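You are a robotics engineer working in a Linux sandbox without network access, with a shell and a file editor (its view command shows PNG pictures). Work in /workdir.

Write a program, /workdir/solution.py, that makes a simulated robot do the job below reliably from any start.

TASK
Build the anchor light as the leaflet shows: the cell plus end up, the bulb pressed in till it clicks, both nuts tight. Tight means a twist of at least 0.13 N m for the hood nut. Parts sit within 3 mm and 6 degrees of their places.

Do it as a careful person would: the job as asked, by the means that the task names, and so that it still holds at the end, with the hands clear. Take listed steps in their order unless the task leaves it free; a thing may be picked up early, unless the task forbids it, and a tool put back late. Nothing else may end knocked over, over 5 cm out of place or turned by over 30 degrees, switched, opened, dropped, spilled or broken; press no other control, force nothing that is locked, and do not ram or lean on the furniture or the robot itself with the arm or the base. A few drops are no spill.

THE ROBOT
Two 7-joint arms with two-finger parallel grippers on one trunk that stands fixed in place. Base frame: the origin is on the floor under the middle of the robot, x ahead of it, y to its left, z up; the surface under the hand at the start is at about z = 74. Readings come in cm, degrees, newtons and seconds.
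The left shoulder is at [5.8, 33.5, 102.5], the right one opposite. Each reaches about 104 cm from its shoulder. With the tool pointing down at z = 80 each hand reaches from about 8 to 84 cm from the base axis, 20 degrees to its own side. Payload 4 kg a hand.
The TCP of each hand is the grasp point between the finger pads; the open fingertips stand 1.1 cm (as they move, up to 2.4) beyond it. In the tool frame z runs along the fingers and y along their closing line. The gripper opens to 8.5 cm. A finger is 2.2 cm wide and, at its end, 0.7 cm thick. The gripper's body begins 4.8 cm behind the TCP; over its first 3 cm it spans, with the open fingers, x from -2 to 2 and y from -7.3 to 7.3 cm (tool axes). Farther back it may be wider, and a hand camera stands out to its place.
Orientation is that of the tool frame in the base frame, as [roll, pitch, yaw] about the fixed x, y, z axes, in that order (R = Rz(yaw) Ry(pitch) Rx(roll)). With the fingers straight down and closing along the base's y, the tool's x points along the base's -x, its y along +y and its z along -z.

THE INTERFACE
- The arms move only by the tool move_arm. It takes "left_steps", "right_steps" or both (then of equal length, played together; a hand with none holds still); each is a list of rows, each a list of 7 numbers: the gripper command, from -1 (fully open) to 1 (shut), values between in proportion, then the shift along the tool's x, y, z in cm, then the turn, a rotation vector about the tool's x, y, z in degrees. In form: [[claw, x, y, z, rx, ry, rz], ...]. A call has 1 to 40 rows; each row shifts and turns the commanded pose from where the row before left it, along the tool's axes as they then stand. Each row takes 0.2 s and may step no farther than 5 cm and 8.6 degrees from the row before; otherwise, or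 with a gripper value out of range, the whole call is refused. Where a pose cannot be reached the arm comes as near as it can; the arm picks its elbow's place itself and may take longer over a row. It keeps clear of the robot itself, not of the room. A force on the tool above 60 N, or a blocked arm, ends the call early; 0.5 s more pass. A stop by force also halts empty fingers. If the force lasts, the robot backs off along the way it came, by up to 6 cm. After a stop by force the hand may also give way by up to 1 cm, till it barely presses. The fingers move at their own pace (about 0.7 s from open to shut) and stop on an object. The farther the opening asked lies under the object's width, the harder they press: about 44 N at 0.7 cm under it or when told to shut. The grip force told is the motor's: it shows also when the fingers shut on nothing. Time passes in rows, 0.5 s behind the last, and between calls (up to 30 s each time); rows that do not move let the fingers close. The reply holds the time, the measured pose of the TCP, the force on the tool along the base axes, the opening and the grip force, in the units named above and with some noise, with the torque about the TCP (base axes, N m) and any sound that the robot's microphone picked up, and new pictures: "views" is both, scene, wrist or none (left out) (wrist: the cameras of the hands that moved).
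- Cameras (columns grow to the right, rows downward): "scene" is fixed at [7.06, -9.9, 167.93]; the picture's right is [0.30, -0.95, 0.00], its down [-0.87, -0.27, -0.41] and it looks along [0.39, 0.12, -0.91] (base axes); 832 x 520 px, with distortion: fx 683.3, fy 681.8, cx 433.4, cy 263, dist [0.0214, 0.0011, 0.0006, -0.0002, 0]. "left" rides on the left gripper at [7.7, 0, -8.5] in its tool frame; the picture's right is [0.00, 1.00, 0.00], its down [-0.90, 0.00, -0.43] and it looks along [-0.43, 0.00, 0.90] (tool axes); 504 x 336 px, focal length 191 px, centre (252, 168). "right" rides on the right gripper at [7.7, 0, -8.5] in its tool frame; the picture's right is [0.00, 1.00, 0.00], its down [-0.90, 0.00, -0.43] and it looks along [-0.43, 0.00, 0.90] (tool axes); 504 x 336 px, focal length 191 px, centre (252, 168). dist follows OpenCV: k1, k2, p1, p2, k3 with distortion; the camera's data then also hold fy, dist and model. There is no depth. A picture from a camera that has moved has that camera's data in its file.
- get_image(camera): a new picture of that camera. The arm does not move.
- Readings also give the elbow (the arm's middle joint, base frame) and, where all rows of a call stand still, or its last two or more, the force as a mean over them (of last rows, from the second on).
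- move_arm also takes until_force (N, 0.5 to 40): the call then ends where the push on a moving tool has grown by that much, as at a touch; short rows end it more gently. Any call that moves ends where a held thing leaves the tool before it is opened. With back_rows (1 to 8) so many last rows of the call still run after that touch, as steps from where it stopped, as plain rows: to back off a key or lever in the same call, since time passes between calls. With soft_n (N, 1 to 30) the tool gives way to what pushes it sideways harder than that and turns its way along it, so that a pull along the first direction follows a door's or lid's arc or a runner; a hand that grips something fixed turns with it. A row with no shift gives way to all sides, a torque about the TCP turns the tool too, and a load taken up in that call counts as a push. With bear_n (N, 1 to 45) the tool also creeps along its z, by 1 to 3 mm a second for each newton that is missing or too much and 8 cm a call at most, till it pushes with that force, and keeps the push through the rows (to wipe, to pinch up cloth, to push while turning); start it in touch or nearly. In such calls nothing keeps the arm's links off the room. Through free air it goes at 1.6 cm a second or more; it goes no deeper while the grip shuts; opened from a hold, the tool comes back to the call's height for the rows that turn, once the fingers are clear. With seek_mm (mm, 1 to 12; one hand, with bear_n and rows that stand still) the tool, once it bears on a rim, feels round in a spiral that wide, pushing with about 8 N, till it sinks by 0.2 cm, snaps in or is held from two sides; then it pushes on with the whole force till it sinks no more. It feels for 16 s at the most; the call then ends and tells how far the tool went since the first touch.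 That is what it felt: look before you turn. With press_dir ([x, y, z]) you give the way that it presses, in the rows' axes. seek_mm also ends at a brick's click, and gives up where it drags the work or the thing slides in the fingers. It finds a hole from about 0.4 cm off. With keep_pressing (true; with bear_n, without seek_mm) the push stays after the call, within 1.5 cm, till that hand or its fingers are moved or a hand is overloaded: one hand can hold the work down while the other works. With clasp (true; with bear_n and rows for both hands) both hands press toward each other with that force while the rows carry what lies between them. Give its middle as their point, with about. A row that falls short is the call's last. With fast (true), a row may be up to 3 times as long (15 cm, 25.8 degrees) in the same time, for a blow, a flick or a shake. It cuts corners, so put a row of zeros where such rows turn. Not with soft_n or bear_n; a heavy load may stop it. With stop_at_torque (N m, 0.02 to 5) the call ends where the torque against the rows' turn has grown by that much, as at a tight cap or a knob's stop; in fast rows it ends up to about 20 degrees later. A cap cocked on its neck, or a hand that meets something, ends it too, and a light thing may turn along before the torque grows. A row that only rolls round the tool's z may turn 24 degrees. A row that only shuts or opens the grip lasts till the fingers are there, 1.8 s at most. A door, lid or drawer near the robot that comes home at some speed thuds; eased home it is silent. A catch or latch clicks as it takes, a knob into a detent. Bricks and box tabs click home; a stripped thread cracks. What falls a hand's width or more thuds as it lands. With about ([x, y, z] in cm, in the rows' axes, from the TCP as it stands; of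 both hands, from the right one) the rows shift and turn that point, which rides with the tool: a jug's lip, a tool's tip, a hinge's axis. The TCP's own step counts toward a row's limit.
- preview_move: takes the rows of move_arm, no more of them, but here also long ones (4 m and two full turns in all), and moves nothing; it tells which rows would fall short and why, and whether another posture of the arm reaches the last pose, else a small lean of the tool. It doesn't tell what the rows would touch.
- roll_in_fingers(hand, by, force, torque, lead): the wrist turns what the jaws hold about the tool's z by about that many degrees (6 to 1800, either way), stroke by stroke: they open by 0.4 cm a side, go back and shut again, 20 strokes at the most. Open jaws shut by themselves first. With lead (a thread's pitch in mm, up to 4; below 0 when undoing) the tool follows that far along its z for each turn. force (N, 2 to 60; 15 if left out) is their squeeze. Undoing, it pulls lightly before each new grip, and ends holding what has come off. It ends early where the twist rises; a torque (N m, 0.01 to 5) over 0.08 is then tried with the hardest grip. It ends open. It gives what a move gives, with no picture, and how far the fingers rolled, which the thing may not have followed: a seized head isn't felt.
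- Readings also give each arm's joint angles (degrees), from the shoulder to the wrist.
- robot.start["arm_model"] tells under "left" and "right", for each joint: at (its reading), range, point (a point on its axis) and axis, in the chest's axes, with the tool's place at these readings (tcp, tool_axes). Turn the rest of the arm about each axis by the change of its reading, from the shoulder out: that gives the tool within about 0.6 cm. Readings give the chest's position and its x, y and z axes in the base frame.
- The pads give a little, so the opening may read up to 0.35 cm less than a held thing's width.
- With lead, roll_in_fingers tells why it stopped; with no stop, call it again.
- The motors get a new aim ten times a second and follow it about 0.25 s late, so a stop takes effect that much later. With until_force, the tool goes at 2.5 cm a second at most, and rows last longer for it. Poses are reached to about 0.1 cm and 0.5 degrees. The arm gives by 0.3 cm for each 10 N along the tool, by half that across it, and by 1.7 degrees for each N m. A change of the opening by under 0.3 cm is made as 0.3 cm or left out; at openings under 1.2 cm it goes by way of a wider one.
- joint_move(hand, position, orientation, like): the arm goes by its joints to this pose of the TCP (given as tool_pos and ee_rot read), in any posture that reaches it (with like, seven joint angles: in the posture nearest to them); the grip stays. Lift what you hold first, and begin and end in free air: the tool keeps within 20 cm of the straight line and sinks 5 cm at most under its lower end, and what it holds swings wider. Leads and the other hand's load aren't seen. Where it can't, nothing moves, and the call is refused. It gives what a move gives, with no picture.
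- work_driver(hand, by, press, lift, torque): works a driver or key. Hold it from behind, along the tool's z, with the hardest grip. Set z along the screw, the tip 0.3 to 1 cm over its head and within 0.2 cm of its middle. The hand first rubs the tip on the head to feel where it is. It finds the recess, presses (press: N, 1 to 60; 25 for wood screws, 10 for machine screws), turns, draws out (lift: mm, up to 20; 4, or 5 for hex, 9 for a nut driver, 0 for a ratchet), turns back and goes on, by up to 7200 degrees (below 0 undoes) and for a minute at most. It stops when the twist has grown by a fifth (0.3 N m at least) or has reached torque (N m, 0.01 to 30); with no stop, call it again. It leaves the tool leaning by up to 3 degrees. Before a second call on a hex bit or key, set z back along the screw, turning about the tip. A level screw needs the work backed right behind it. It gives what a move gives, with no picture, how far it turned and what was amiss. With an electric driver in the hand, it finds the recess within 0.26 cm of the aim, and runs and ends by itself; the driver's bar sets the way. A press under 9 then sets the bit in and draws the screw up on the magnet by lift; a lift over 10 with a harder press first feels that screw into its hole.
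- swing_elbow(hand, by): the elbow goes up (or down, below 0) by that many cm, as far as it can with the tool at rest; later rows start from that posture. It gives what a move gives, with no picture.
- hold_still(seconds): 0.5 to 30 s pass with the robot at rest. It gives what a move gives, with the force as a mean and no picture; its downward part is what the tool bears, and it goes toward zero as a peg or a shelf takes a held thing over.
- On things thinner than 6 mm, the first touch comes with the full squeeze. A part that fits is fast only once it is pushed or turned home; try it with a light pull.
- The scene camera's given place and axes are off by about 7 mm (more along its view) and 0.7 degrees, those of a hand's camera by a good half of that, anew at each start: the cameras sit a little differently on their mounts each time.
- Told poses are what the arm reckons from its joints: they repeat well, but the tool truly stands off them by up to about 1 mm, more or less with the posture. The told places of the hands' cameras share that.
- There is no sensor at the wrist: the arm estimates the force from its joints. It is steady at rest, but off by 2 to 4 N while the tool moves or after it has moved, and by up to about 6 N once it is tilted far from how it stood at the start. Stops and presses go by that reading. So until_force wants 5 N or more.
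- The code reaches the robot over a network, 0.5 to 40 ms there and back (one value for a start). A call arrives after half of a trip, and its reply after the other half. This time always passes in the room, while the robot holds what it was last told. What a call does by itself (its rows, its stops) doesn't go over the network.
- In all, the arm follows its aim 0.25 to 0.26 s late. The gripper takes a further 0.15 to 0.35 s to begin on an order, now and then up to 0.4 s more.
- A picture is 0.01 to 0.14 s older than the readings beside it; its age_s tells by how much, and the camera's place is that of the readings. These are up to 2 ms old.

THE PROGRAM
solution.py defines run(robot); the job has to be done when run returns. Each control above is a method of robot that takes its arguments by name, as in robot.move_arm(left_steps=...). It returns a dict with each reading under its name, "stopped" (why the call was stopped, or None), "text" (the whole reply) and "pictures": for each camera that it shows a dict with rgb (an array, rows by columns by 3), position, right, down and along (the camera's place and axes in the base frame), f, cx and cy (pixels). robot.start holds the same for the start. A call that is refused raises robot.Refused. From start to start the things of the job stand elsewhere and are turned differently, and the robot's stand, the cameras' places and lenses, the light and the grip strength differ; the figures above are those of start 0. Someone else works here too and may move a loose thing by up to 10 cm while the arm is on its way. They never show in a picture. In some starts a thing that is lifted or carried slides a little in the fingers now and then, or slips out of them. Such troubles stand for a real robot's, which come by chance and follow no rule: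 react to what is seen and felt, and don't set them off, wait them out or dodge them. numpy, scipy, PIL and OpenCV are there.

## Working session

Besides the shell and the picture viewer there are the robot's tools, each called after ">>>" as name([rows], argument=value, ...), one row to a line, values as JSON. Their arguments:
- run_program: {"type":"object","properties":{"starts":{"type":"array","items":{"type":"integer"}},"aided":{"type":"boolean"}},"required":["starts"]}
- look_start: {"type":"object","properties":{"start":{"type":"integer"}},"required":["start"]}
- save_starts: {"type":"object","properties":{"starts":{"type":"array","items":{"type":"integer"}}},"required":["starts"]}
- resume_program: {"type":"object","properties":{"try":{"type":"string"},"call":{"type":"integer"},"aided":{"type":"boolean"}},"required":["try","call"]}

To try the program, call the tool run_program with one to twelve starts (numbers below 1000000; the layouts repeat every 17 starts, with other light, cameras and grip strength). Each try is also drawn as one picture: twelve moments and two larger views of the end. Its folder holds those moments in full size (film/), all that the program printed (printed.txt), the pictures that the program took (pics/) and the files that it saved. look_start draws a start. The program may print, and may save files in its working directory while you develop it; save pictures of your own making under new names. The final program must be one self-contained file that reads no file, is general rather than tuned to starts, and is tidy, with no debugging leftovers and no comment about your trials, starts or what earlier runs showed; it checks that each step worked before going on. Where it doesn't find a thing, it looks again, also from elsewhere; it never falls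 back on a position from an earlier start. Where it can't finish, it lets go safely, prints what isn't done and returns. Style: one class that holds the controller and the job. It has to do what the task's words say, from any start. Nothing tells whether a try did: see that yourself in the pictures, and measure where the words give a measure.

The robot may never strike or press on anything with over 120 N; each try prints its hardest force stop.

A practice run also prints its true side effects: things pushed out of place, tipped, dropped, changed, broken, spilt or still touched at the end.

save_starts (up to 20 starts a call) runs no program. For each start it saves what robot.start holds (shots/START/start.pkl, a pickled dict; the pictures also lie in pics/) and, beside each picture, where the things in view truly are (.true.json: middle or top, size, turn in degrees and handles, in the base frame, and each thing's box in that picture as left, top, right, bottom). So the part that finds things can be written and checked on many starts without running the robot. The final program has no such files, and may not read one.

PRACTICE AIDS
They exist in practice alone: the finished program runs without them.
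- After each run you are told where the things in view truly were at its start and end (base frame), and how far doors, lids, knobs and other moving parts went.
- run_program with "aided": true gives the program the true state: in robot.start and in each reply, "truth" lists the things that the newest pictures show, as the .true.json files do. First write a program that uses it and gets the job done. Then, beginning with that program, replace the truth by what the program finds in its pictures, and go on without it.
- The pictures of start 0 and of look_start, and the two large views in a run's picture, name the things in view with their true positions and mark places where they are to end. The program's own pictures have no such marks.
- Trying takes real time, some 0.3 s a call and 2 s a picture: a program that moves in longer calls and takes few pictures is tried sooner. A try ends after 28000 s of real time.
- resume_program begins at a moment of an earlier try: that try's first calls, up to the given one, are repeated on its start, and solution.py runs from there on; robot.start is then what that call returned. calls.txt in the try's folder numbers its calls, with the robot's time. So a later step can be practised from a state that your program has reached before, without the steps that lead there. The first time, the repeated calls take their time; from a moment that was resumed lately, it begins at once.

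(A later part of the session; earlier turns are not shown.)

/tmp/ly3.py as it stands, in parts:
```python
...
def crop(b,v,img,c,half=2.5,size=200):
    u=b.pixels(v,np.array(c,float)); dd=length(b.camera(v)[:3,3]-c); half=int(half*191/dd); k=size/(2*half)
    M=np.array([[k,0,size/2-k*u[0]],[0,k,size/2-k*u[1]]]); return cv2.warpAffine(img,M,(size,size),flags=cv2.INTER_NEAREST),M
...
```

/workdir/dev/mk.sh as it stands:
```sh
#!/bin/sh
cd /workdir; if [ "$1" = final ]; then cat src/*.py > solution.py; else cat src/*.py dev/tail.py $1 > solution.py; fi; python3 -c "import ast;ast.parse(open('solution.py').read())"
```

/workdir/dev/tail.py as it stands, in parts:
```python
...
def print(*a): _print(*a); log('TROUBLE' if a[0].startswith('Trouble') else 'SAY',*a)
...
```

>>> run_program(starts=[34,35,39,48,49,50,36,38], aided=true)

```text
start 34: the program ran to its end; ended at 615 s after 408 calls; force stops 0; side effects: none; picture: runs/042_start34/film.png
truly, at the start (base frame, cm): blue cell middle [34.6, 10.0, 77.9], turned 121.0 degrees; lamp deck middle [57.6, 7.5, 76.9], turned -1.0 degrees; ribbed lens middle [55.2, -22.7, 78.0], turned 166.0 degrees; lamp hood middle [57.1, -4.0, 76.7], turned 96.0 degrees; yellow bulb middle [36.9, 21.8, 74.9], turned 138.0 degrees; hood nut middle [35.2, -19.8, 75.9], turned -117.0 degrees; hood nut middle [60.2, -15.8, 75.9], turned 149.0 degrees; anchor light base middle [46.5, -5.0, 82.4], turned -90.0 degrees; anchor light kit board middle [46.5, -5.0, 74.8], turned -90.0 degrees; anchor light leaflet middle [76.0, -5.0, 87.3], turned -90.0 degrees
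truly, at the end (base frame, cm): lamp deck middle [46.5, -5.1, 81.9], turned -90.0 degrees; ribbed lens middle [46.5, -5.1, 85.2], turned -174.0 degrees; lamp hood middle [46.5, -5.1, 89.6], turned 90.0 degrees; hood nut middle [0.5, -18.4, 5.6], turned 177.0 degrees; hood nut middle [60.2, -15.8, 75.9], turned 149.0 degrees
Trouble: the cell has been moved.
Trouble: dropped nut.
Stopping: the nut is not to be found. Not done: putting in the nut, putting in the nut, tightening the nuts.

start 35: the program ran to its end; ended at 1051 s after 512 calls; force stops 0; side effects: none; picture: runs/042_start35/film.png
truly, at the start (base frame, cm): blue cell middle [37.3, -1.0, 77.9], turned -167.0 degrees; lamp deck middle [48.0, 13.0, 76.9], turned -158.0 degrees; ribbed lens middle [38.2, -17.6, 78.0], turned -53.0 degrees; lamp hood middle [43.3, -29.2, 75.8], turned -21.0 degrees; yellow bulb middle [47.9, 21.1, 75.8], turned -46.0 degrees; hood nut middle [65.5, -4.8, 75.9], turned 56.0 degrees; hood nut middle [61.6, 6.2, 75.9], turned 60.0 degrees; anchor light base middle [51.5, 0.0, 82.4], turned -90.0 degrees; anchor light kit board middle [51.5, 0.0, 74.8], turned -90.0 degrees; anchor light leaflet middle [79.5, 0.9, 87.3], turned -94.0 degrees
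truly, at the end (base frame, cm): lamp deck middle [51.6, 0.2, 81.9], turned 90.0 degrees; ribbed lens middle [51.6, 0.2, 85.2], turned -45.0 degrees; lamp hood middle [51.6, 0.1, 89.6], turned -90.0 degrees; hood nut middle [51.6, -4.0, 89.7], turned 7.0 degrees; hood nut middle [51.6, 4.2, 89.7], turned -170.0 degrees
Trouble: dropped cell.
Trouble: the deck has been moved.
Trouble: dropped nut.
Trouble: the nut is not in the fingers.
The anchor light is built.

start 39: the program ran to its end; ended at 838 s after 377 calls; force stops 0; side effects: none; picture: runs/042_start39/film.png
truly, at the start (base frame, cm): blue cell middle [33.8, 15.3, 77.9], turned -174.0 degrees; lamp deck middle [30.2, 25.6, 76.6], turned 98.0 degrees; ribbed lens middle [37.0, -5.4, 78.0], turned 71.0 degrees; lamp hood middle [50.3, -8.6, 76.7], turned 103.0 degrees; yellow bulb middle [44.5, 32.4, 74.9], turned -61.0 degrees; hood nut middle [54.7, 11.8, 75.9], turned 15.0 degrees; hood nut middle [52.9, 2.9, 75.9], turned 119.0 degrees; anchor light base middle [46.5, 5.0, 82.4], turned -90.0 degrees; anchor light kit board middle [46.5, 5.0, 74.8], turned -90.0 degrees; anchor light leaflet middle [74.2, 11.2, 87.3], turned -86.0 degrees
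truly, at the end (base frame, cm): lamp deck middle [46.6, 5.1, 81.9], turned 89.0 degrees; ribbed lens middle [46.6, 5.1, 85.2], turned 71.0 degrees; lamp hood middle [46.6, 5.1, 89.6], turned 89.0 degrees; hood nut middle [46.6, 9.2, 89.7], turned -24.0 degrees; hood nut middle [46.5, 1.0, 89.7], turned -50.0 degrees
Trouble: the right arm stopped: stopped in row 6 (right hand): the held thing left the tool; the commanded pose is now the measured one.
The anchor light is built.

start 48: the program ran to its end; ended at 1507 s after 779 calls; force stops 0; side effects: none; picture: runs/042_start48/film.png
truly, at the start (base frame, cm): blue cell middle [40.4, -0.7, 77.9], turned 159.0 degrees; lamp deck middle [55.3, 6.9, 76.9], turned -121.0 degrees; ribbed lens middle [59.2, -9.5, 78.0], turned -126.0 degrees; lamp hood middle [42.1, -21.3, 76.7], turned -177.0 degrees; yellow bulb middle [33.3, 12.2, 75.8], turned 49.0 degrees; hood nut middle [47.3, -32.2, 75.9], turned -121.0 degrees; hood nut middle [60.9, -35.8, 75.0], turned -11.0 degrees; anchor light base middle [46.5, -10.0, 82.4], turned -90.0 degrees; anchor light kit board middle [46.5, -10.0, 74.8], turned -90.0 degrees; anchor light leaflet middle [76.0, -10.0, 87.3], turned -90.0 degrees
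truly, at the end (base frame, cm): lamp deck middle [46.7, -9.8, 81.9], turned -90.0 degrees; ribbed lens middle [46.6, -9.8, 85.2], turned -106.0 degrees; lamp hood middle [46.5, -9.8, 89.6], turned -91.0 degrees; hood nut middle [46.6, -14.0, 89.7], turned -7.0 degrees; hood nut middle [46.6, -5.8, 89.7], turned 153.0 degrees
Trouble: dropped cell.
Trouble: dropped bulb.
Trouble: dropped nut.
Trouble: the nut has been moved.
The anchor light is built.

start 49: the program ran to its end; ended at 1074 s after 623 calls; force stops 0; side effects: none; picture: runs/042_start49/film.png
truly, at the start (base frame, cm): blue cell middle [27.6, -12.7, 77.9], turned 103.0 degrees; lamp deck middle [29.9, 7.7, 76.9], turned 91.0 degrees; ribbed lens middle [35.5, -42.9, 77.1], turned 114.0 degrees; lamp hood middle [52.9, -17.7, 76.7], turned -154.0 degrees; yellow bulb middle [30.9, 21.4, 75.0], turned -46.0 degrees; hood nut middle [55.6, -26.1, 75.9], turned -19.0 degrees; hood nut middle [35.7, -28.1, 75.9], turned 89.0 degrees; anchor light leaflet middle [71.0, -10.0, 87.3], turned -90.0 degrees; anchor light base middle [41.5, -10.0, 82.4], turned -90.0 degrees; anchor light kit board middle [41.5, -10.0, 74.8], turned -90.0 degrees
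truly, at the end (base frame, cm): lamp deck middle [41.5, -9.9, 81.9], turned 90.0 degrees; ribbed lens middle [41.5, -9.9, 85.2], turned -34.0 degrees; lamp hood middle [41.5, -9.9, 89.6], turned -90.0 degrees; hood nut middle [41.5, -14.0, 90.3], turned 47.0 degrees; hood nut middle [41.5, -5.8, 89.8], turned 157.0 degrees
Trouble: dropped lens.
Trouble: the nut has been moved.
Trouble: dropped nut.
Trouble: dropped nut.
Stopping: the nut is not to be found. Not done: putting in the nut, tightening the nuts.

start 50: the program ran to its end; ended at 503 s after 232 calls; force stops 0; side effects: none; picture: runs/042_start50/film.png
truly, at the start (base frame, cm): blue cell middle [43.1, 18.6, 77.9], turned 10.0 degrees; lamp deck middle [55.1, 22.4, 76.9], turned -35.0 degrees; ribbed lens middle [47.0, -26.7, 77.1], turned 33.0 degrees; lamp hood middle [46.3, 3.8, 76.7], turned 0.0 degrees; yellow bulb middle [42.9, 31.3, 74.9], turned 130.0 degrees; hood nut middle [46.5, -5.7, 75.9], turned -118.0 degrees; hood nut middle [69.3, 11.7, 75.9], turned 78.0 degrees; anchor light base middle [56.5, 5.0, 82.4], turned -90.0 degrees; anchor light kit board middle [56.5, 5.0, 74.8], turned -90.0 degrees
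truly, at the end (base frame, cm): lamp deck middle [56.5, 5.0, 81.9], turned -91.0 degrees; ribbed lens middle [47.0, -26.7, 77.1], turned 33.0 degrees; lamp hood middle [46.3, 3.8, 76.7], turned 0.0 degrees; yellow bulb middle [62.3, -1.1, 75.9], turned -33.0 degrees; hood nut middle [46.5, -5.7, 75.9], turned -118.0 degrees; hood nut middle [69.3, 11.7, 75.9], turned 78.0 degrees
Trouble: the cell has been moved.
Trouble: dropped bulb.
Trouble: no hand can get at the bulb.
Trouble: no hand can get at the bulb.
Trouble: no hand can get at the bulb.
Trouble: no hand can get at the bulb.
Stopping: the bulb could not be put in place. Not done: putting in the bulb, putting in the lens, putting in the hood, putting in the nut, putting in the nut, tightening the nuts.

start 36: the program ran to its end; ended at 364 s after 243 calls; force stops 0; side effects: none; picture: runs/042_start36/film.png
truly, at the start (base frame, cm): blue cell middle [27.1, 0.5, 75.6], turned 90.0 degrees; lamp deck middle [32.6, -18.4, 76.9], turned -95.0 degrees; ribbed lens middle [57.0, -40.7, 77.1], turned 157.0 degrees; lamp hood middle [41.4, -41.7, 75.8], turned 50.0 degrees; yellow bulb middle [48.1, 12.8, 75.8], turned -173.0 degrees; hood nut middle [51.3, -21.8, 75.9], turned 178.0 degrees; hood nut middle [47.0, -18.9, 75.9], turned -151.0 degrees; anchor light base middle [46.5, -10.0, 82.4], turned -90.0 degrees; anchor light kit board middle [46.5, -10.0, 74.8], turned -90.0 degrees; anchor light leaflet middle [74.5, -8.8, 87.3], turned -88.0 degrees
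truly, at the end (base frame, cm): blue cell middle [47.5, -8.3, 82.9], turned -84.0 degrees; lamp deck middle [32.6, -18.4, 76.9], turned -95.0 degrees; ribbed lens middle [57.0, -40.7, 77.1], turned 157.0 degrees; lamp hood middle [41.4, -41.7, 75.8], turned 50.0 degrees; yellow bulb middle [48.0, 12.9, 75.8], turned 173.0 degrees; hood nut middle [51.3, -21.8, 75.9], turned 178.0 degrees; hood nut middle [47.0, -18.9, 75.9], turned -151.0 degrees
Trouble: dropped cell.
Stopping: the cell is not to be found. Not done: putting in the cell, putting in the deck, putting in the bulb, putting in the lens, putting in the hood, putting in the nut, putting in the nut, tightening the nuts.

start 38: the program ran to its end; ended at 824 s after 527 calls; force stops 0; side effects: none; picture: runs/042_start38/film.png
truly, at the start (base frame, cm): blue cell middle [32.0, -7.0, 77.9], turned -24.0 degrees; lamp deck middle [48.4, 14.8, 76.9], turned -17.0 degrees; ribbed lens middle [57.7, 4.2, 78.0], turned -10.0 degrees; lamp hood middle [34.4, 7.6, 76.7], turned 106.0 degrees; yellow bulb middle [59.4, 21.1, 75.8], turned -78.0 degrees; hood nut middle [52.0, -15.5, 75.9], turned -31.0 degrees; hood nut middle [47.4, -19.1, 75.9], turned -77.0 degrees; anchor light base middle [46.5, 0.0, 82.4], turned -90.0 degrees; anchor light kit board middle [46.5, 0.0, 74.8], turned -90.0 degrees; anchor light leaflet middle [74.2, 10.6, 87.3], turned -93.0 degrees
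truly, at the end (base frame, cm): lamp deck middle [46.6, 0.0, 81.9], turned -90.0 degrees; ribbed lens middle [46.6, 0.0, 85.2], turned -14.0 degrees; lamp hood middle [46.6, 0.0, 89.6], turned 90.0 degrees; hood nut middle [49.1, -4.7, 76.4], turned 39.0 degrees; hood nut middle [46.6, -4.1, 89.8], turned -114.0 degrees
Trouble: dropped cell.
Trouble: dropped lens.
Trouble: the right arm stopped: stopped in row 5 (right hand): the held thing left the tool; the commanded pose is now the measured one.
Trouble: dropped nut.
Stopping: the nut is not to be found. Not done: putting in the nut, tightening the nuts.
```

```bash
cd /workdir; dev/mk.sh final; cp solution.py /tmp/final_v5.py; cp -r src /tmp/src_v5; wc -l solution.py; python3 -m pyflakes solution.py 2>&1 | head; grep -nE "open\(|pickle|log\(" solution.py | grep -v np.log
```

```text
1421 solution.py
python3.13: No module named pyflakes
```

>>> run_program(starts=[126,127,128,129,130,131,132,133,134,135,136,137], aided=false)

```text
start 126: the program ran to its end; ended at 774 s after 359 calls; force stops 0; side effects: none; picture: runs/043_start126/film.png
truly, at the start (base frame, cm): blue cell middle [27.8, 6.7, 77.9], turned 111.0 degrees; lamp deck middle [49.0, 20.0, 76.9], turned 104.0 degrees; ribbed lens middle [30.1, -9.3, 78.0], turned -102.0 degrees; lamp hood middle [51.0, -13.4, 76.7], turned 127.0 degrees; yellow bulb middle [35.5, 27.2, 75.8], turned 152.0 degrees; hood nut middle [53.9, -3.6, 75.9], turned -172.0 degrees; hood nut middle [41.1, -8.9, 75.9], turned 111.0 degrees; anchor light base middle [41.5, 5.0, 82.4], turned -90.0 degrees; anchor light kit board middle [41.5, 5.0, 74.8], turned -90.0 degrees; anchor light leaflet middle [69.4, 6.1, 87.3], turned -94.0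 degrees
truly, at the end (base frame, cm): lamp deck middle [41.4, 4.9, 81.9], turned 89.0 degrees; ribbed lens middle [41.4, 4.9, 85.2], turned -103.0 degrees; lamp hood middle [41.5, 5.0, 89.6], turned 89.0 degrees; hood nut middle [41.4, 0.9, 89.7], turned 117.0 degrees; hood nut middle [41.5, 9.1, 89.7], turned 159.0 degrees
The anchor light is built.

start 127: the program ran to its end; ended at 825 s after 385 calls; force stops 0; side effects: none; picture: runs/043_start127/film.png
truly, at the start (base frame, cm): blue cell middle [35.6, 10.2, 77.9], turned -112.0 degrees; lamp deck middle [45.9, 14.5, 76.9], turned -175.0 degrees; ribbed lens middle [35.8, 1.4, 78.0], turned -105.0 degrees; lamp hood middle [54.9, -12.7, 76.7], turned -151.0 degrees; yellow bulb middle [47.7, 27.3, 74.9], turned 53.0 degrees; hood nut middle [42.5, -31.8, 75.0], turned -167.0 degrees; hood nut middle [41.5, -23.2, 75.9], turned -38.0 degrees; anchor light base middle [46.5, 0.0, 82.4], turned -90.0 degrees; anchor light kit board middle [46.5, 0.0, 74.8], turned -90.0 degrees; anchor light leaflet middle [73.8, 0.6, 87.3], turned -93.0 degrees
truly, at the end (base frame, cm): lamp deck middle [46.4, -0.1, 81.9], turned 90.0 degrees; ribbed lens middle [46.3, -0.1, 85.2], turned -105.0 degrees; lamp hood middle [46.4, 0.0, 89.6], turned -90.0 degrees; yellow bulb middle [46.4, -0.1, 84.5], turned -158.0 degrees; hood nut middle [46.5, 4.0, 89.7], turned -178.0 degrees; hood nut middle [46.4, -4.2, 89.7], turned 91.0 degrees
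Trouble: the cell has been moved.
Trouble: the right arm stopped: stopped in row 6 (right hand): the held thing left the tool; the commanded pose is now the measured one.
The anchor light is built.

start 128: the program ran to its end; ended at 813 s after 380 calls; force stops 0; side effects: none; picture: runs/043_start128/film.png
truly, at the start (base frame, cm): blue cell middle [40.9, 18.5, 77.9], turned -179.0 degrees; lamp deck middle [64.1, 21.9, 76.9], turned 167.0 degrees; ribbed lens middle [43.8, -10.9, 78.0], turned 91.0 degrees; lamp hood middle [64.1, 7.5, 76.7], turned 39.0 degrees; yellow bulb middle [55.5, 28.1, 75.8], turned -62.0 degrees; hood nut middle [47.6, -27.8, 75.0], turned 25.0 degrees; hood nut middle [65.5, -3.1, 75.9], turned 136.0 degrees; anchor light base middle [51.5, 5.0, 82.4], turned -90.0 degrees; anchor light kit board middle [51.5, 5.0, 74.8], turned -90.0 degrees; anchor light leaflet middle [81.0, 5.0, 87.3], turned -90.0 degrees
truly, at the end (base frame, cm): lamp deck middle [51.6, 5.1, 81.9], turned 90.0 degrees; ribbed lens middle [51.6, 5.2, 85.2], turned 91.0 degrees; lamp hood middle [51.6, 5.1, 89.6], turned 90.0 degrees; hood nut middle [51.5, 1.0, 89.7], turned 18.0 degrees; hood nut middle [51.5, 9.2, 89.7], turned 173.0 degrees
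Trouble: the left arm stopped: stopped in row 6 (left hand): the held thing left the tool; the commanded pose is now the measured one.
Trouble: the deck has been moved.
The anchor light is built.

start 129: the program ran to its end; ended at 855 s after 394 calls; force stops 0; side effects: none; picture: runs/043_start129/film.png
truly, at the start (base frame, cm): blue cell middle [41.1, 5.0, 77.9], turned -16.0 degrees; lamp deck middle [33.0, 10.1, 76.9], turned 106.0 degrees; ribbed lens middle [55.1, -15.4, 78.0], turned -78.0 degrees; lamp hood middle [41.7, -37.8, 75.8], turned 153.0 degrees; yellow bulb middle [43.6, 15.1, 75.8], turned -105.0 degrees; hood nut middle [57.7, -28.8, 75.9], turned 117.0 degrees; hood nut middle [61.0, 0.9, 75.9], turned -160.0 degrees; anchor light base middle [46.5, -5.0, 82.4], turned -90.0 degrees; anchor light kit board middle [46.5, -5.0, 74.8], turned -90.0 degrees; anchor light leaflet middle [75.5, -9.4, 87.3], turned -89.0 degrees
truly, at the end (base frame, cm): lamp deck middle [46.5, -4.9, 81.9], turned 90.0 degrees; ribbed lens middle [46.6, -4.8, 85.2], turned -58.0 degrees; lamp hood middle [46.6, -4.9, 89.6], turned 90.0 degrees; hood nut middle [46.5, -9.0, 89.7], turned -52.0 degrees; hood nut middle [46.5, -0.8, 89.7], turned -81.0 degrees
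Trouble: the right arm stopped: stopped in row 16 (right hand): the held thing left the tool; the commanded pose is now the measured one.
Trouble: the right arm stopped: stopped in row 5 (right hand): the held thing left the tool; the commanded pose is now the measured one.
The anchor light is built.

start 130: the program ran to its end; ended at 989 s after 472 calls; force stops 0; side effects: none; picture: runs/043_start130/film.png
truly, at the start (base frame, cm): blue cell middle [21.6, 21.1, 75.6], turned -88.0 degrees; lamp deck middle [52.2, 21.0, 76.9], turned 161.0 degrees; ribbed lens middle [28.1, 12.7, 78.0], turned -89.0 degrees; lamp hood middle [53.5, -7.4, 76.7], turned -47.0 degrees; yellow bulb middle [39.0, 28.2, 75.8], turned 103.0 degrees; hood nut middle [38.9, -6.4, 75.9], turned 13.0 degrees; hood nut middle [28.1, 1.4, 75.9], turned 35.0 degrees; anchor light base middle [41.5, 10.0, 82.4], turned -90.0 degrees; anchor light kit board middle [41.5, 10.0, 74.8], turned -90.0 degrees; anchor light leaflet middle [71.0, 10.0, 87.3], turned -90.0 degrees
truly, at the end (base frame, cm): lamp deck middle [41.6, 10.1, 81.9], turned 89.0 degrees; ribbed lens middle [41.6, 10.1, 85.2], turned -99.0 degrees; lamp hood middle [41.6, 10.0, 89.6], turned -91.0 degrees; yellow bulb middle [41.6, 10.1, 84.5], turned -171.0 degrees; hood nut middle [41.6, 14.2, 89.7], turned 20.0 degrees; hood nut middle [41.5, 6.0, 89.7], turned -51.0 degrees
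Trouble: the right arm stopped: stopped in row 18 (right hand): the held thing left the tool; the commanded pose is now the measured one.
Trouble: the left arm stopped: stopped in row 6 (left hand): the held thing left the tool; the commanded pose is now the measured one.
The anchor light is built.

start 131: the program ran to its end; ended at 787 s after 360 calls; force stops 0; side effects: none; picture: runs/043_start131/film.png
truly, at the start (base frame, cm): blue cell middle [35.8, 21.3, 77.9], turned 17.0 degrees; lamp deck middle [48.5, 19.0, 76.9], turned 57.0 degrees; ribbed lens middle [49.1, -4.7, 78.0], turned -88.0 degrees; lamp hood middle [32.2, 6.6, 76.7], turned -85.0 degrees; yellow bulb middle [31.3, 32.7, 74.9], turned 135.0 degrees; hood nut middle [53.6, 1.7, 75.9], turned -156.0 degrees; hood nut middle [33.9, -22.4, 75.0], turned 82.0 degrees; anchor light leaflet middle [69.2, 5.9, 87.3], turned -89.0 degrees; anchor light base middle [41.5, 5.0, 82.4], turned -90.0 degrees; anchor light kit board middle [41.5, 5.0, 74.8], turned -90.0 degrees
truly, at the end (base frame, cm): lamp deck middle [41.4, 5.0, 81.9], turned 90.0 degrees; ribbed lens middle [41.4, 5.0, 85.2], turned -78.0 degrees; lamp hood middle [41.4, 5.0, 89.6], turned -91.0 degrees; hood nut middle [41.4, 9.1, 89.7], turned -142.0 degrees; hood nut middle [41.4, 0.9, 89.7], turned 18.0 degrees
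Trouble: the cell has been moved.
The anchor light is built.

start 132: the program ran to its end; ended at 696 s after 315 calls; force stops 0; side effects: none; picture: runs/043_start132/film.png
truly, at the start (base frame, cm): blue cell middle [59.5, 20.7, 77.9], turned -23.0 degrees; lamp deck middle [47.1, 20.2, 76.9], turned 81.0 degrees; ribbed lens middle [37.2, -18.8, 78.0], turned -97.0 degrees; lamp hood middle [50.0, -11.4, 76.7], turned 29.0 degrees; yellow bulb middle [39.1, 35.1, 75.0], turned -56.0 degrees; hood nut middle [61.4, -2.3, 75.9], turned -176.0 degrees; hood nut middle [59.5, 5.1, 75.9], turned -79.0 degrees; anchor light base middle [46.5, 5.0, 82.4], turned -90.0 degrees; anchor light kit board middle [46.5, 5.0, 74.8], turned -90.0 degrees; anchor light leaflet middle [75.0, 8.3, 87.3], turned -89.0 degrees
truly, at the end (base frame, cm): lamp deck middle [46.5, 5.1, 81.9], turned 90.0 degrees; ribbed lens middle [46.4, 5.1, 85.2], turned -87.0 degrees; lamp hood middle [46.5, 5.0, 89.6], turned 89.0 degrees; hood nut middle [46.4, 1.0, 89.7], turned 125.0 degrees; hood nut middle [46.5, 9.2, 89.7], turned -82.0 degrees
The anchor light is built.

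start 133: the program ran to its end; ended at 889 s after 414 calls; force stops 0; side effects: none; picture: runs/043_start133/film.png
truly, at the start (base frame, cm): blue cell middle [40.4, -0.7, 77.9], turned 159.0 degrees; lamp deck middle [55.3, 6.9, 76.9], turned -121.0 degrees; ribbed lens middle [59.2, -9.5, 78.0], turned -126.0 degrees; lamp hood middle [42.1, -21.3, 76.7], turned -177.0 degrees; yellow bulb middle [33.3, 12.2, 75.8], turned 49.0 degrees; hood nut middle [47.3, -32.2, 75.9], turned -121.0 degrees; hood nut middle [60.9, -35.8, 75.0], turned -11.0 degrees; anchor light base middle [46.5, -10.0, 82.4], turned -90.0 degrees; anchor light kit board middle [46.5, -10.0, 74.8], turned -90.0 degrees; anchor light leaflet middle [76.0, -10.0, 87.3], turned -90.0 degrees
truly, at the end (base frame, cm): lamp deck middle [46.6, -9.9, 81.9], turned -91.0 degrees; ribbed lens middle [46.6, -9.8, 85.2], turned -107.0 degrees; lamp hood middle [46.5, -9.9, 89.6], turned -91.0 degrees; yellow bulb middle [46.6, -9.9, 84.5], turned 180.0 degrees; hood nut middle [46.5, -14.0, 89.7], turned -41.0 degrees; hood nut middle [46.6, -5.8, 89.7], turned 84.0 degrees
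Trouble: the right arm stopped: stopped in row 8 (right hand): the held thing left the tool; the commanded pose is now the measured one.
Trouble: the right arm stopped: stopped in row 11 (right hand): the held thing left the tool; the commanded pose is now the measured one.
The anchor light is built.

start 134: the program ran to its end; ended at 707 s after 312 calls; force stops 0; side effects: none; picture: runs/043_start134/film.png
truly, at the start (base frame, cm): blue cell middle [27.6, -12.7, 77.9], turned 103.0 degrees; lamp deck middle [29.9, 7.7, 76.9], turned 91.0 degrees; ribbed lens middle [35.5, -42.9, 77.1], turned 114.0 degrees; lamp hood middle [52.9, -17.7, 76.7], turned -154.0 degrees; yellow bulb middle [30.9, 21.4, 75.0], turned -46.0 degrees; hood nut middle [55.6, -26.1, 75.9], turned -19.0 degrees; hood nut middle [35.7, -28.1, 75.9], turned 89.0 degrees; anchor light base middle [41.5, -10.0, 82.4], turned -90.0 degrees; anchor light kit board middle [41.5, -10.0, 74.8], turned -90.0 degrees; anchor light leaflet middle [71.0, -10.0, 87.3], turned -90.0 degrees
truly, at the end (base frame, cm): lamp deck middle [41.6, -9.9, 81.9], turned 89.0 degrees; ribbed lens middle [41.6, -9.9, 85.2], turned 143.0 degrees; lamp hood middle [41.6, -10.0, 89.6], turned -91.0 degrees; yellow bulb middle [41.6, -9.9, 84.5], turned -6.0 degrees; hood nut middle [41.5, -14.0, 89.7], turned -58.0 degrees; hood nut middle [41.6, -5.8, 89.7], turned -137.0 degrees
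The anchor light is built.

start 135: the program ran to its end; ended at 814 s after 390 calls; force stops 0; side effects: none; picture: runs/043_start135/film.png
truly, at the start (base frame, cm): blue cell middle [43.1, 18.6, 77.9], turned 10.0 degrees; lamp deck middle [55.1, 22.4, 76.9], turned -35.0 degrees; ribbed lens middle [47.0, -26.7, 77.1], turned 33.0 degrees; lamp hood middle [46.3, 3.8, 76.7], turned 0.0 degrees; yellow bulb middle [42.9, 31.3, 74.9], turned 130.0 degrees; hood nut middle [46.5, -5.7, 75.9], turned -118.0 degrees; hood nut middle [69.3, 11.7, 75.9], turned 78.0 degrees; anchor light base middle [56.5, 5.0, 82.4], turned -90.0 degrees; anchor light kit board middle [56.5, 5.0, 74.8], turned -90.0 degrees
truly, at the end (base frame, cm): lamp deck middle [56.4, 5.1, 81.9], turned -90.0 degrees; ribbed lens middle [56.4, 5.0, 85.2], turned 52.0 degrees; lamp hood middle [56.4, 5.0, 89.6], turned 89.0 degrees; hood nut middle [56.4, 9.1, 89.7], turned -98.0 degrees; hood nut middle [56.4, 0.9, 89.7], turned -47.0 degrees
Trouble: the left arm stopped: stopped in row 6 (left hand): the held thing left the tool; the commanded pose is now the measured one.
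Trouble: the bulb has been moved.
Trouble: the hood is not in the fingers.
The anchor light is built.

start 136: the program ran to its end; ended at 837 s after 383 calls; force stops 0; side effects: none; picture: runs/043_start136/film.png
truly, at the start (base frame, cm): blue cell middle [34.6, 10.0, 77.9], turned 121.0 degrees; lamp deck middle [57.6, 7.5, 76.9], turned -1.0 degrees; ribbed lens middle [55.2, -22.7, 78.0], turned 166.0 degrees; lamp hood middle [57.1, -4.0, 76.7], turned 96.0 degrees; yellow bulb middle [36.9, 21.8, 74.9], turned 138.0 degrees; hood nut middle [35.2, -19.8, 75.9], turned -117.0 degrees; hood nut middle [60.2, -15.8, 75.9], turned 149.0 degrees; anchor light base middle [46.5, -5.0, 82.4], turned -90.0 degrees; anchor light kit board middle [46.5, -5.0, 74.8], turned -90.0 degrees; anchor light leaflet middle [76.0, -5.0, 87.3], turned -90.0 degrees
truly, at the end (base frame, cm): lamp deck middle [46.3, -5.0, 81.9], turned -90.0 degrees; ribbed lens middle [46.4, -5.0, 85.2], turned -174.0 degrees; lamp hood middle [46.5, -5.0, 89.6], turned 90.0 degrees; hood nut middle [46.4, -0.9, 89.7], turned -113.0 degrees
Trouble: the right arm stopped: stopped in row 5 (right hand): the held thing left the tool; the commanded pose is now the measured one.
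Trouble: the hood has been moved.
The anchor light is built.

start 137: the program ran to its end; ended at 748 s after 331 calls; force stops 0; side effects: none; picture: runs/043_start137/film.png
truly, at the start (base frame, cm): blue cell middle [37.3, -1.0, 77.9], turned -167.0 degrees; lamp deck middle [48.0, 13.0, 76.9], turned -158.0 degrees; ribbed lens middle [38.2, -17.6, 78.0], turned -54.0 degrees; lamp hood middle [43.3, -29.2, 75.8], turned -21.0 degrees; yellow bulb middle [47.9, 21.1, 75.8], turned -46.0 degrees; hood nut middle [65.5, -4.8, 75.9], turned 56.0 degrees; hood nut middle [61.6, 6.2, 75.9], turned 60.0 degrees; anchor light base middle [51.5, 0.0, 82.4], turned -90.0 degrees; anchor light kit board middle [51.5, 0.0, 74.8], turned -90.0 degrees; anchor light leaflet middle [79.5, 0.8, 87.3], turned -94.0 degrees
truly, at the end (base frame, cm): lamp deck middle [51.5, -0.1, 81.9], turned 89.0 degrees; ribbed lens middle [51.5, 0.0, 85.2], turned -45.0 degrees; lamp hood middle [51.5, 0.0, 89.6], turned -91.0 degrees; hood nut middle [51.4, -4.1, 89.7], turned 19.0 degrees; hood nut middle [51.5, 4.1, 89.7], turned 90.0 degrees
The anchor light is built.
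```

View /workdir/runs/043_start136/film.png

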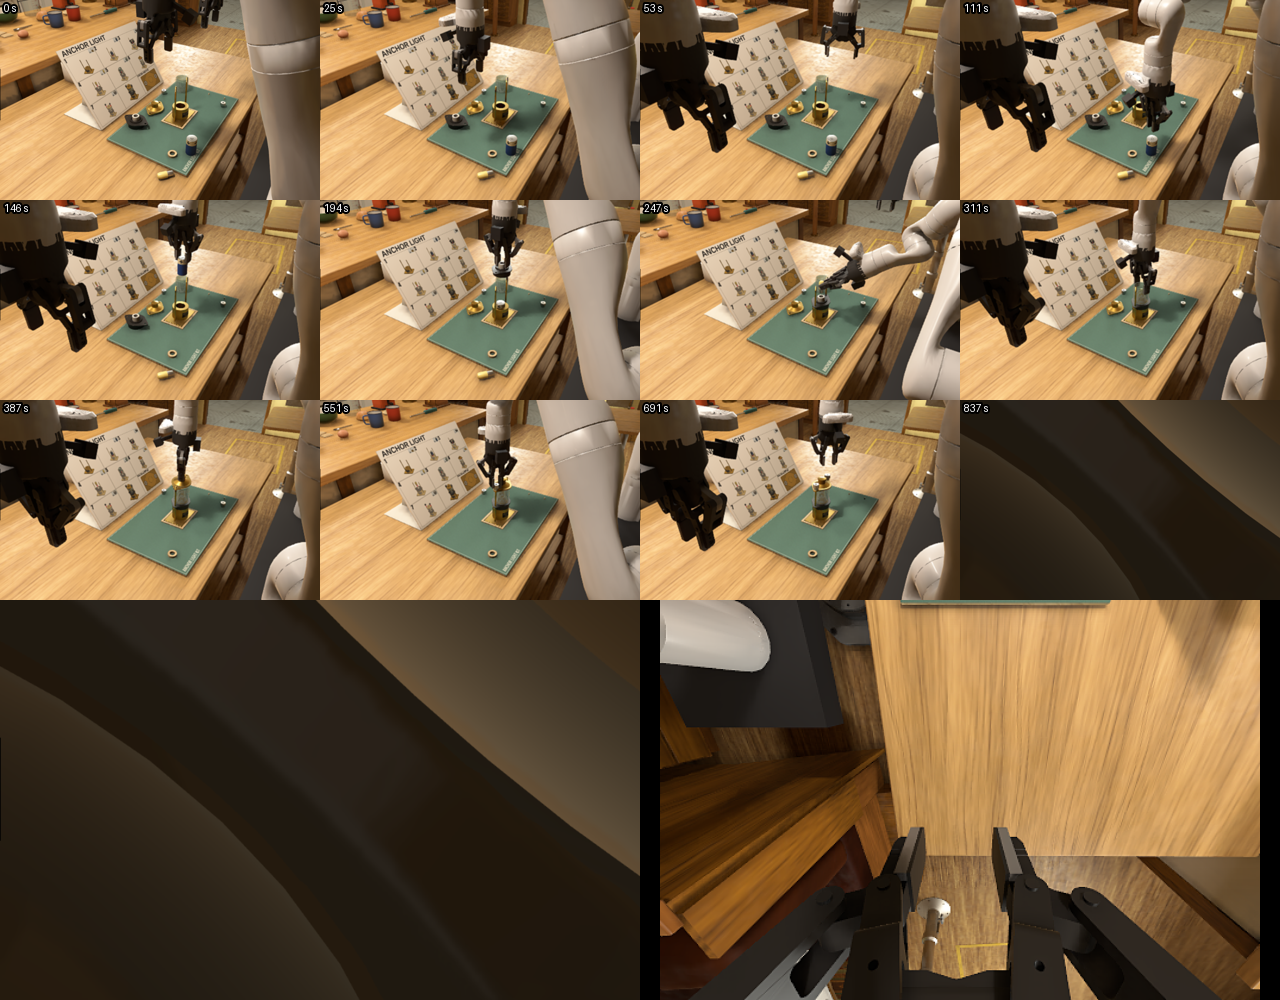

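```bash
cd /workdir; cmp solution.py /tmp/final_v5.py && echo same; ls runs/043_start136 runs/043_start136/film; head -5 runs/043_start136/calls.txt | cut -c1-250; for r in runs/043*; do echo "== $r: thuds $(grep -c thud $r/calls.txt) snaps $(grep -c snap $r/calls.txt) cracks $(grep -c crack $r/calls.txt)"; grep -n "left the tool" $r/calls.txt | cut -c1-200; done
```

```text
same
runs/043_start136:
calls.txt
film
film.png
pics
printed.txt
solution.py

runs/043_start136/film:
00_0s.png
01_25s.png
02_53s.png
03_111s.png
04_146s.png
05_194s.png
06_247s.png
07_311s.png
08_387s.png
09_551s.png
10_691s.png
11_837s.png
1 1.2 s move_arm
2 3.9 s joint_move
3 4.6 s move_arm
4 7.5 s joint_move
5 10.7 s move_arm
== runs/043_start126: thuds 0 snaps 0 cracks 0
== runs/043_start127: thuds 0 snaps 0 cracks 0
== runs/043_start128: thuds 0 snaps 0 cracks 0
== runs/043_start129: thuds 0 snaps 0 cracks 0
== runs/043_start130: thuds 0 snaps 0 cracks 0
== runs/043_start131: thuds 0 snaps 0 cracks 0
== runs/043_start132: thuds 0 snaps 0 cracks 0
== runs/043_start133: thuds 0 snaps 0 cracks 0
== runs/043_start134: thuds 0 snaps 0 cracks 0
== runs/043_start135: thuds 0 snaps 0 cracks 0
== runs/043_start136: thuds 0 snaps 0 cracks 0
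== runs/043_start137: thuds 0 snaps 0 cracks 0
```

```bash
cd /workdir; ls runs/043_start136/pics | tail -6; tail -5 runs/043_start136/calls.txt; python3 - <<'E'
import glob,os
from PIL import Image, ImageDraw
ims=[]
for d in sorted(glob.glob('/workdir/runs/043_start*')):
    f=sorted(glob.glob(d+'/pics/*.png'))[-1]; im=Image.open(f).convert('RGB'); w,h=im.size
    im=im.crop((w//2-100,h//2-70,w//2+100,h//2+130)).resize((320,320),Image.LANCZOS); ImageDraw.Draw(im).text((4,4),d[-3:]+' '+os.path.basename(f),fill=(255,255,0)); ims.append(im)
S=Image.new('RGB',(1280,960))
for i,im in enumerate(ims): S.paste(im,(i%4*320,i//4*320))
S.save('/tmp/last.png')
im=Image.open('/workdir/runs/043_start136/film/10_691s.png'); print(im.size); w,h=im.size
im.crop((int(w*.42),int(h*.25),int(w*.72),int(h*.72))).resize((720,700),Image.LANCZOS).save('/tmp/l136.png')
E
```

```text
345_right.json
345_right.png
354_right.json
354_right.png
369_right.json
369_right.png
379 829.7 s move_arm
380 831.2 s move_arm
381 832.1 s move_arm
382 833.6 s move_arm
383 837.0 s move_arm
(640, 400)
```

View /tmp/last.png

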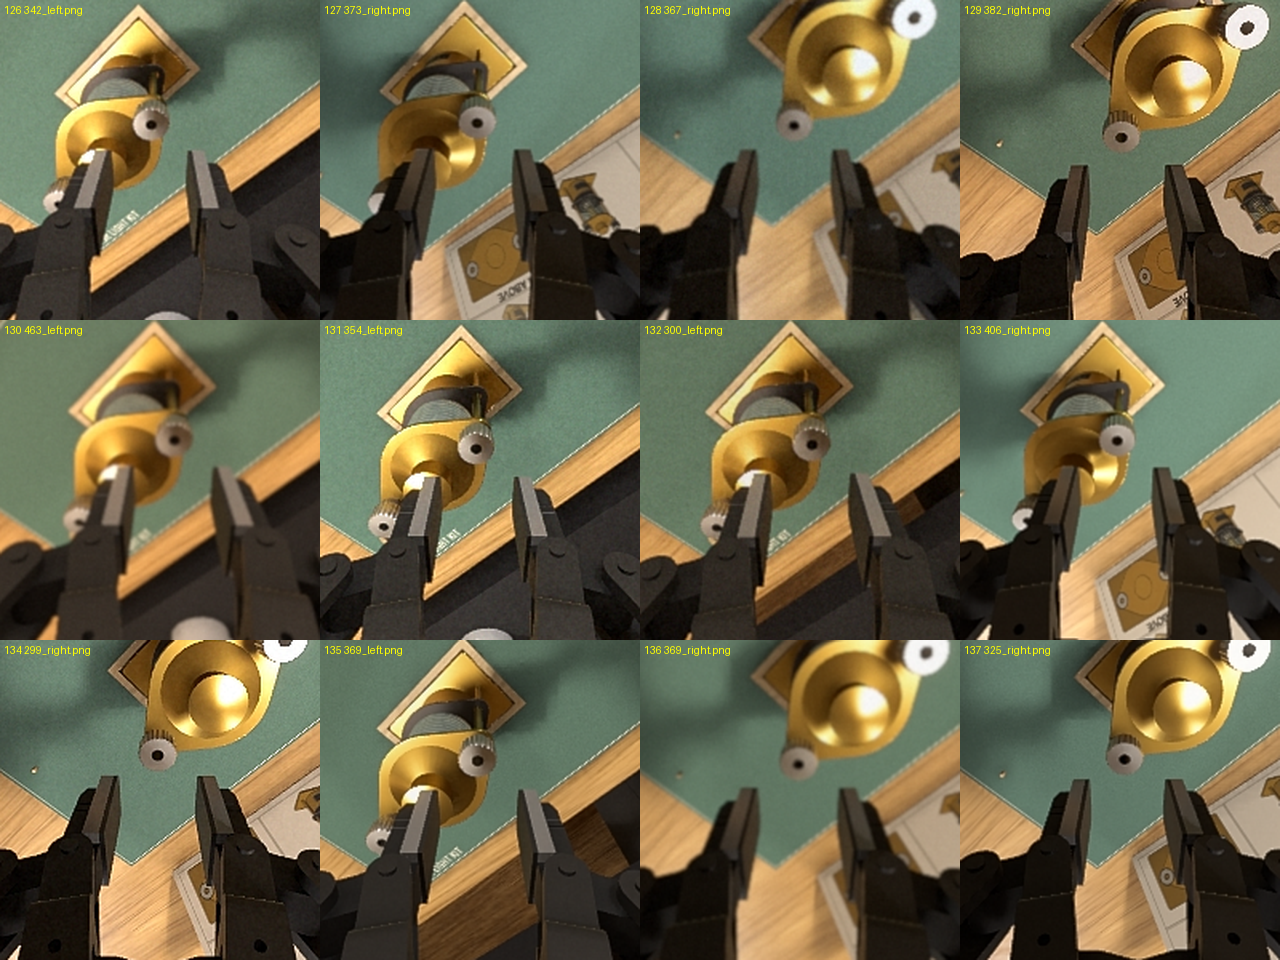

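View /tmp/l136.png

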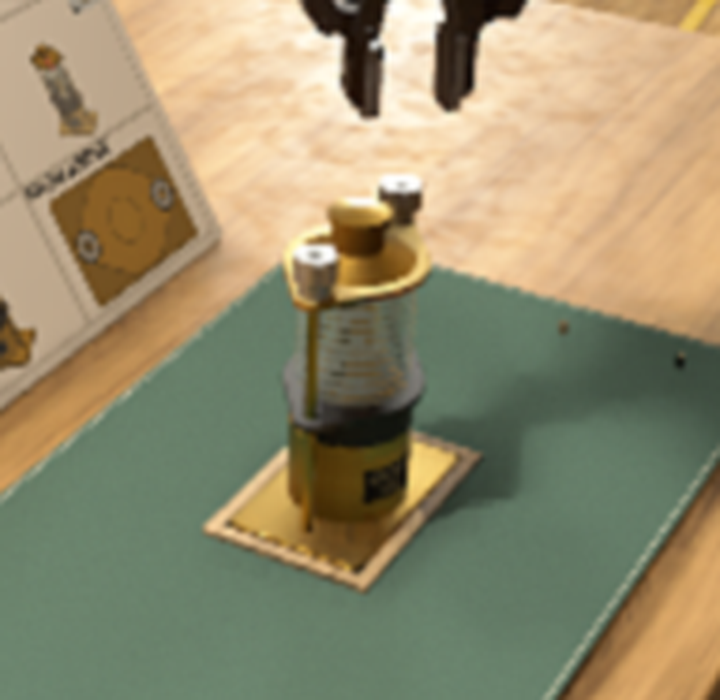

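```bash
cd /workdir; cat > solution.py <<'E'
def run(robot):
    rows=[[0,3.0,-0.4,0,0,0,0]]*16+[[0,0,0,0,0,0,0]]*2
    r=robot.move_arm(left_steps=rows,views='both')
    print(r['left_tool_pos'],r['stopped'])
    for t in r.get('truth') or []: print(t['name'],t['centre'],t.get('tilt'))
E
```

```text
(no output)
```

>>> resume_program(try="043_start136", call=383, aided=true)

```text
start 136: the program ran to its end; ended at 841 s after 1 calls; force stops 0; side effects: none; picture: runs/044_start136/film.png
truly, at the start (base frame, cm): blue cell middle [34.6, 10.0, 77.9], turned 121.0 degrees; lamp deck middle [57.6, 7.5, 76.9], turned -1.0 degrees; ribbed lens middle [55.2, -22.7, 78.0], turned 166.0 degrees; lamp hood middle [57.1, -4.0, 76.7], turned 96.0 degrees; yellow bulb middle [36.9, 21.8, 74.9], turned 138.0 degrees; hood nut middle [35.2, -19.8, 75.9], turned -117.0 degrees; hood nut middle [60.2, -15.8, 75.9], turned 149.0 degrees; anchor light base middle [46.5, -5.0, 82.4], turned -90.0 degrees; anchor light kit board middle [46.5, -5.0, 74.8], turned -90.0 degrees; anchor light leaflet middle [76.0, -5.0, 87.3], turned -90.0 degrees
truly, at the end (base frame, cm): lamp deck middle [46.3, -5.0, 81.9], turned -90.0 degrees; ribbed lens middle [46.4, -5.0, 85.2], turned -174.0 degrees; lamp hood middle [46.5, -5.0, 89.6], turned 90.0 degrees; yellow bulb middle [46.3, -5.0, 84.5], turned 145.0 degrees; hood nut middle [46.4, -0.9, 89.7], turned -113.0 degrees; hood nut middle [46.4, -9.1, 89.7], turned 132.0 degrees; anchor light base middle [46.4, -5.0, 82.4], turned -90.0 degrees; anchor light kit board middle [46.4, -5.0, 74.8], turned -90.0 degrees; anchor light leaflet middle [76.0, -5.0, 87.3], turned -90.0 degrees
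[46.33, 0.03, 107.77] None
blue cell [46.4, -4.9, 78.4] 0
lamp deck [46.3, -5.0, 81.9] 0
ribbed lens [46.4, -5.0, 85.2] 0
lamp hood [46.5, -5.0, 89.6] 0
yellow bulb [46.3, -5.0, 84.5] 0
hood nut [46.4, -0.9, 89.7] 0
hood nut [46.4, -9.1, 89.7] 0
anchor light base [46.4, -5.0, 82.4] 0
anchor light kit board [46.4, -5.0, 74.8] 0
anchor light leaflet [76.0, -5.0, 87.3] 0
```

```bash
cd /workdir; cp /tmp/final_v5.py solution.py; cmp solution.py runs/043_start136/solution.py && echo "final restored"; ls -d runs/044*; ls runs/044*/pics
```

```text
final restored
runs/044_start136
432_left.json
432_left.png
432_scene.json
432_scene.png
```

```bash
cd /workdir; cmp solution.py /tmp/final_v5.py && echo "final in place"
```

```text
final in place
```

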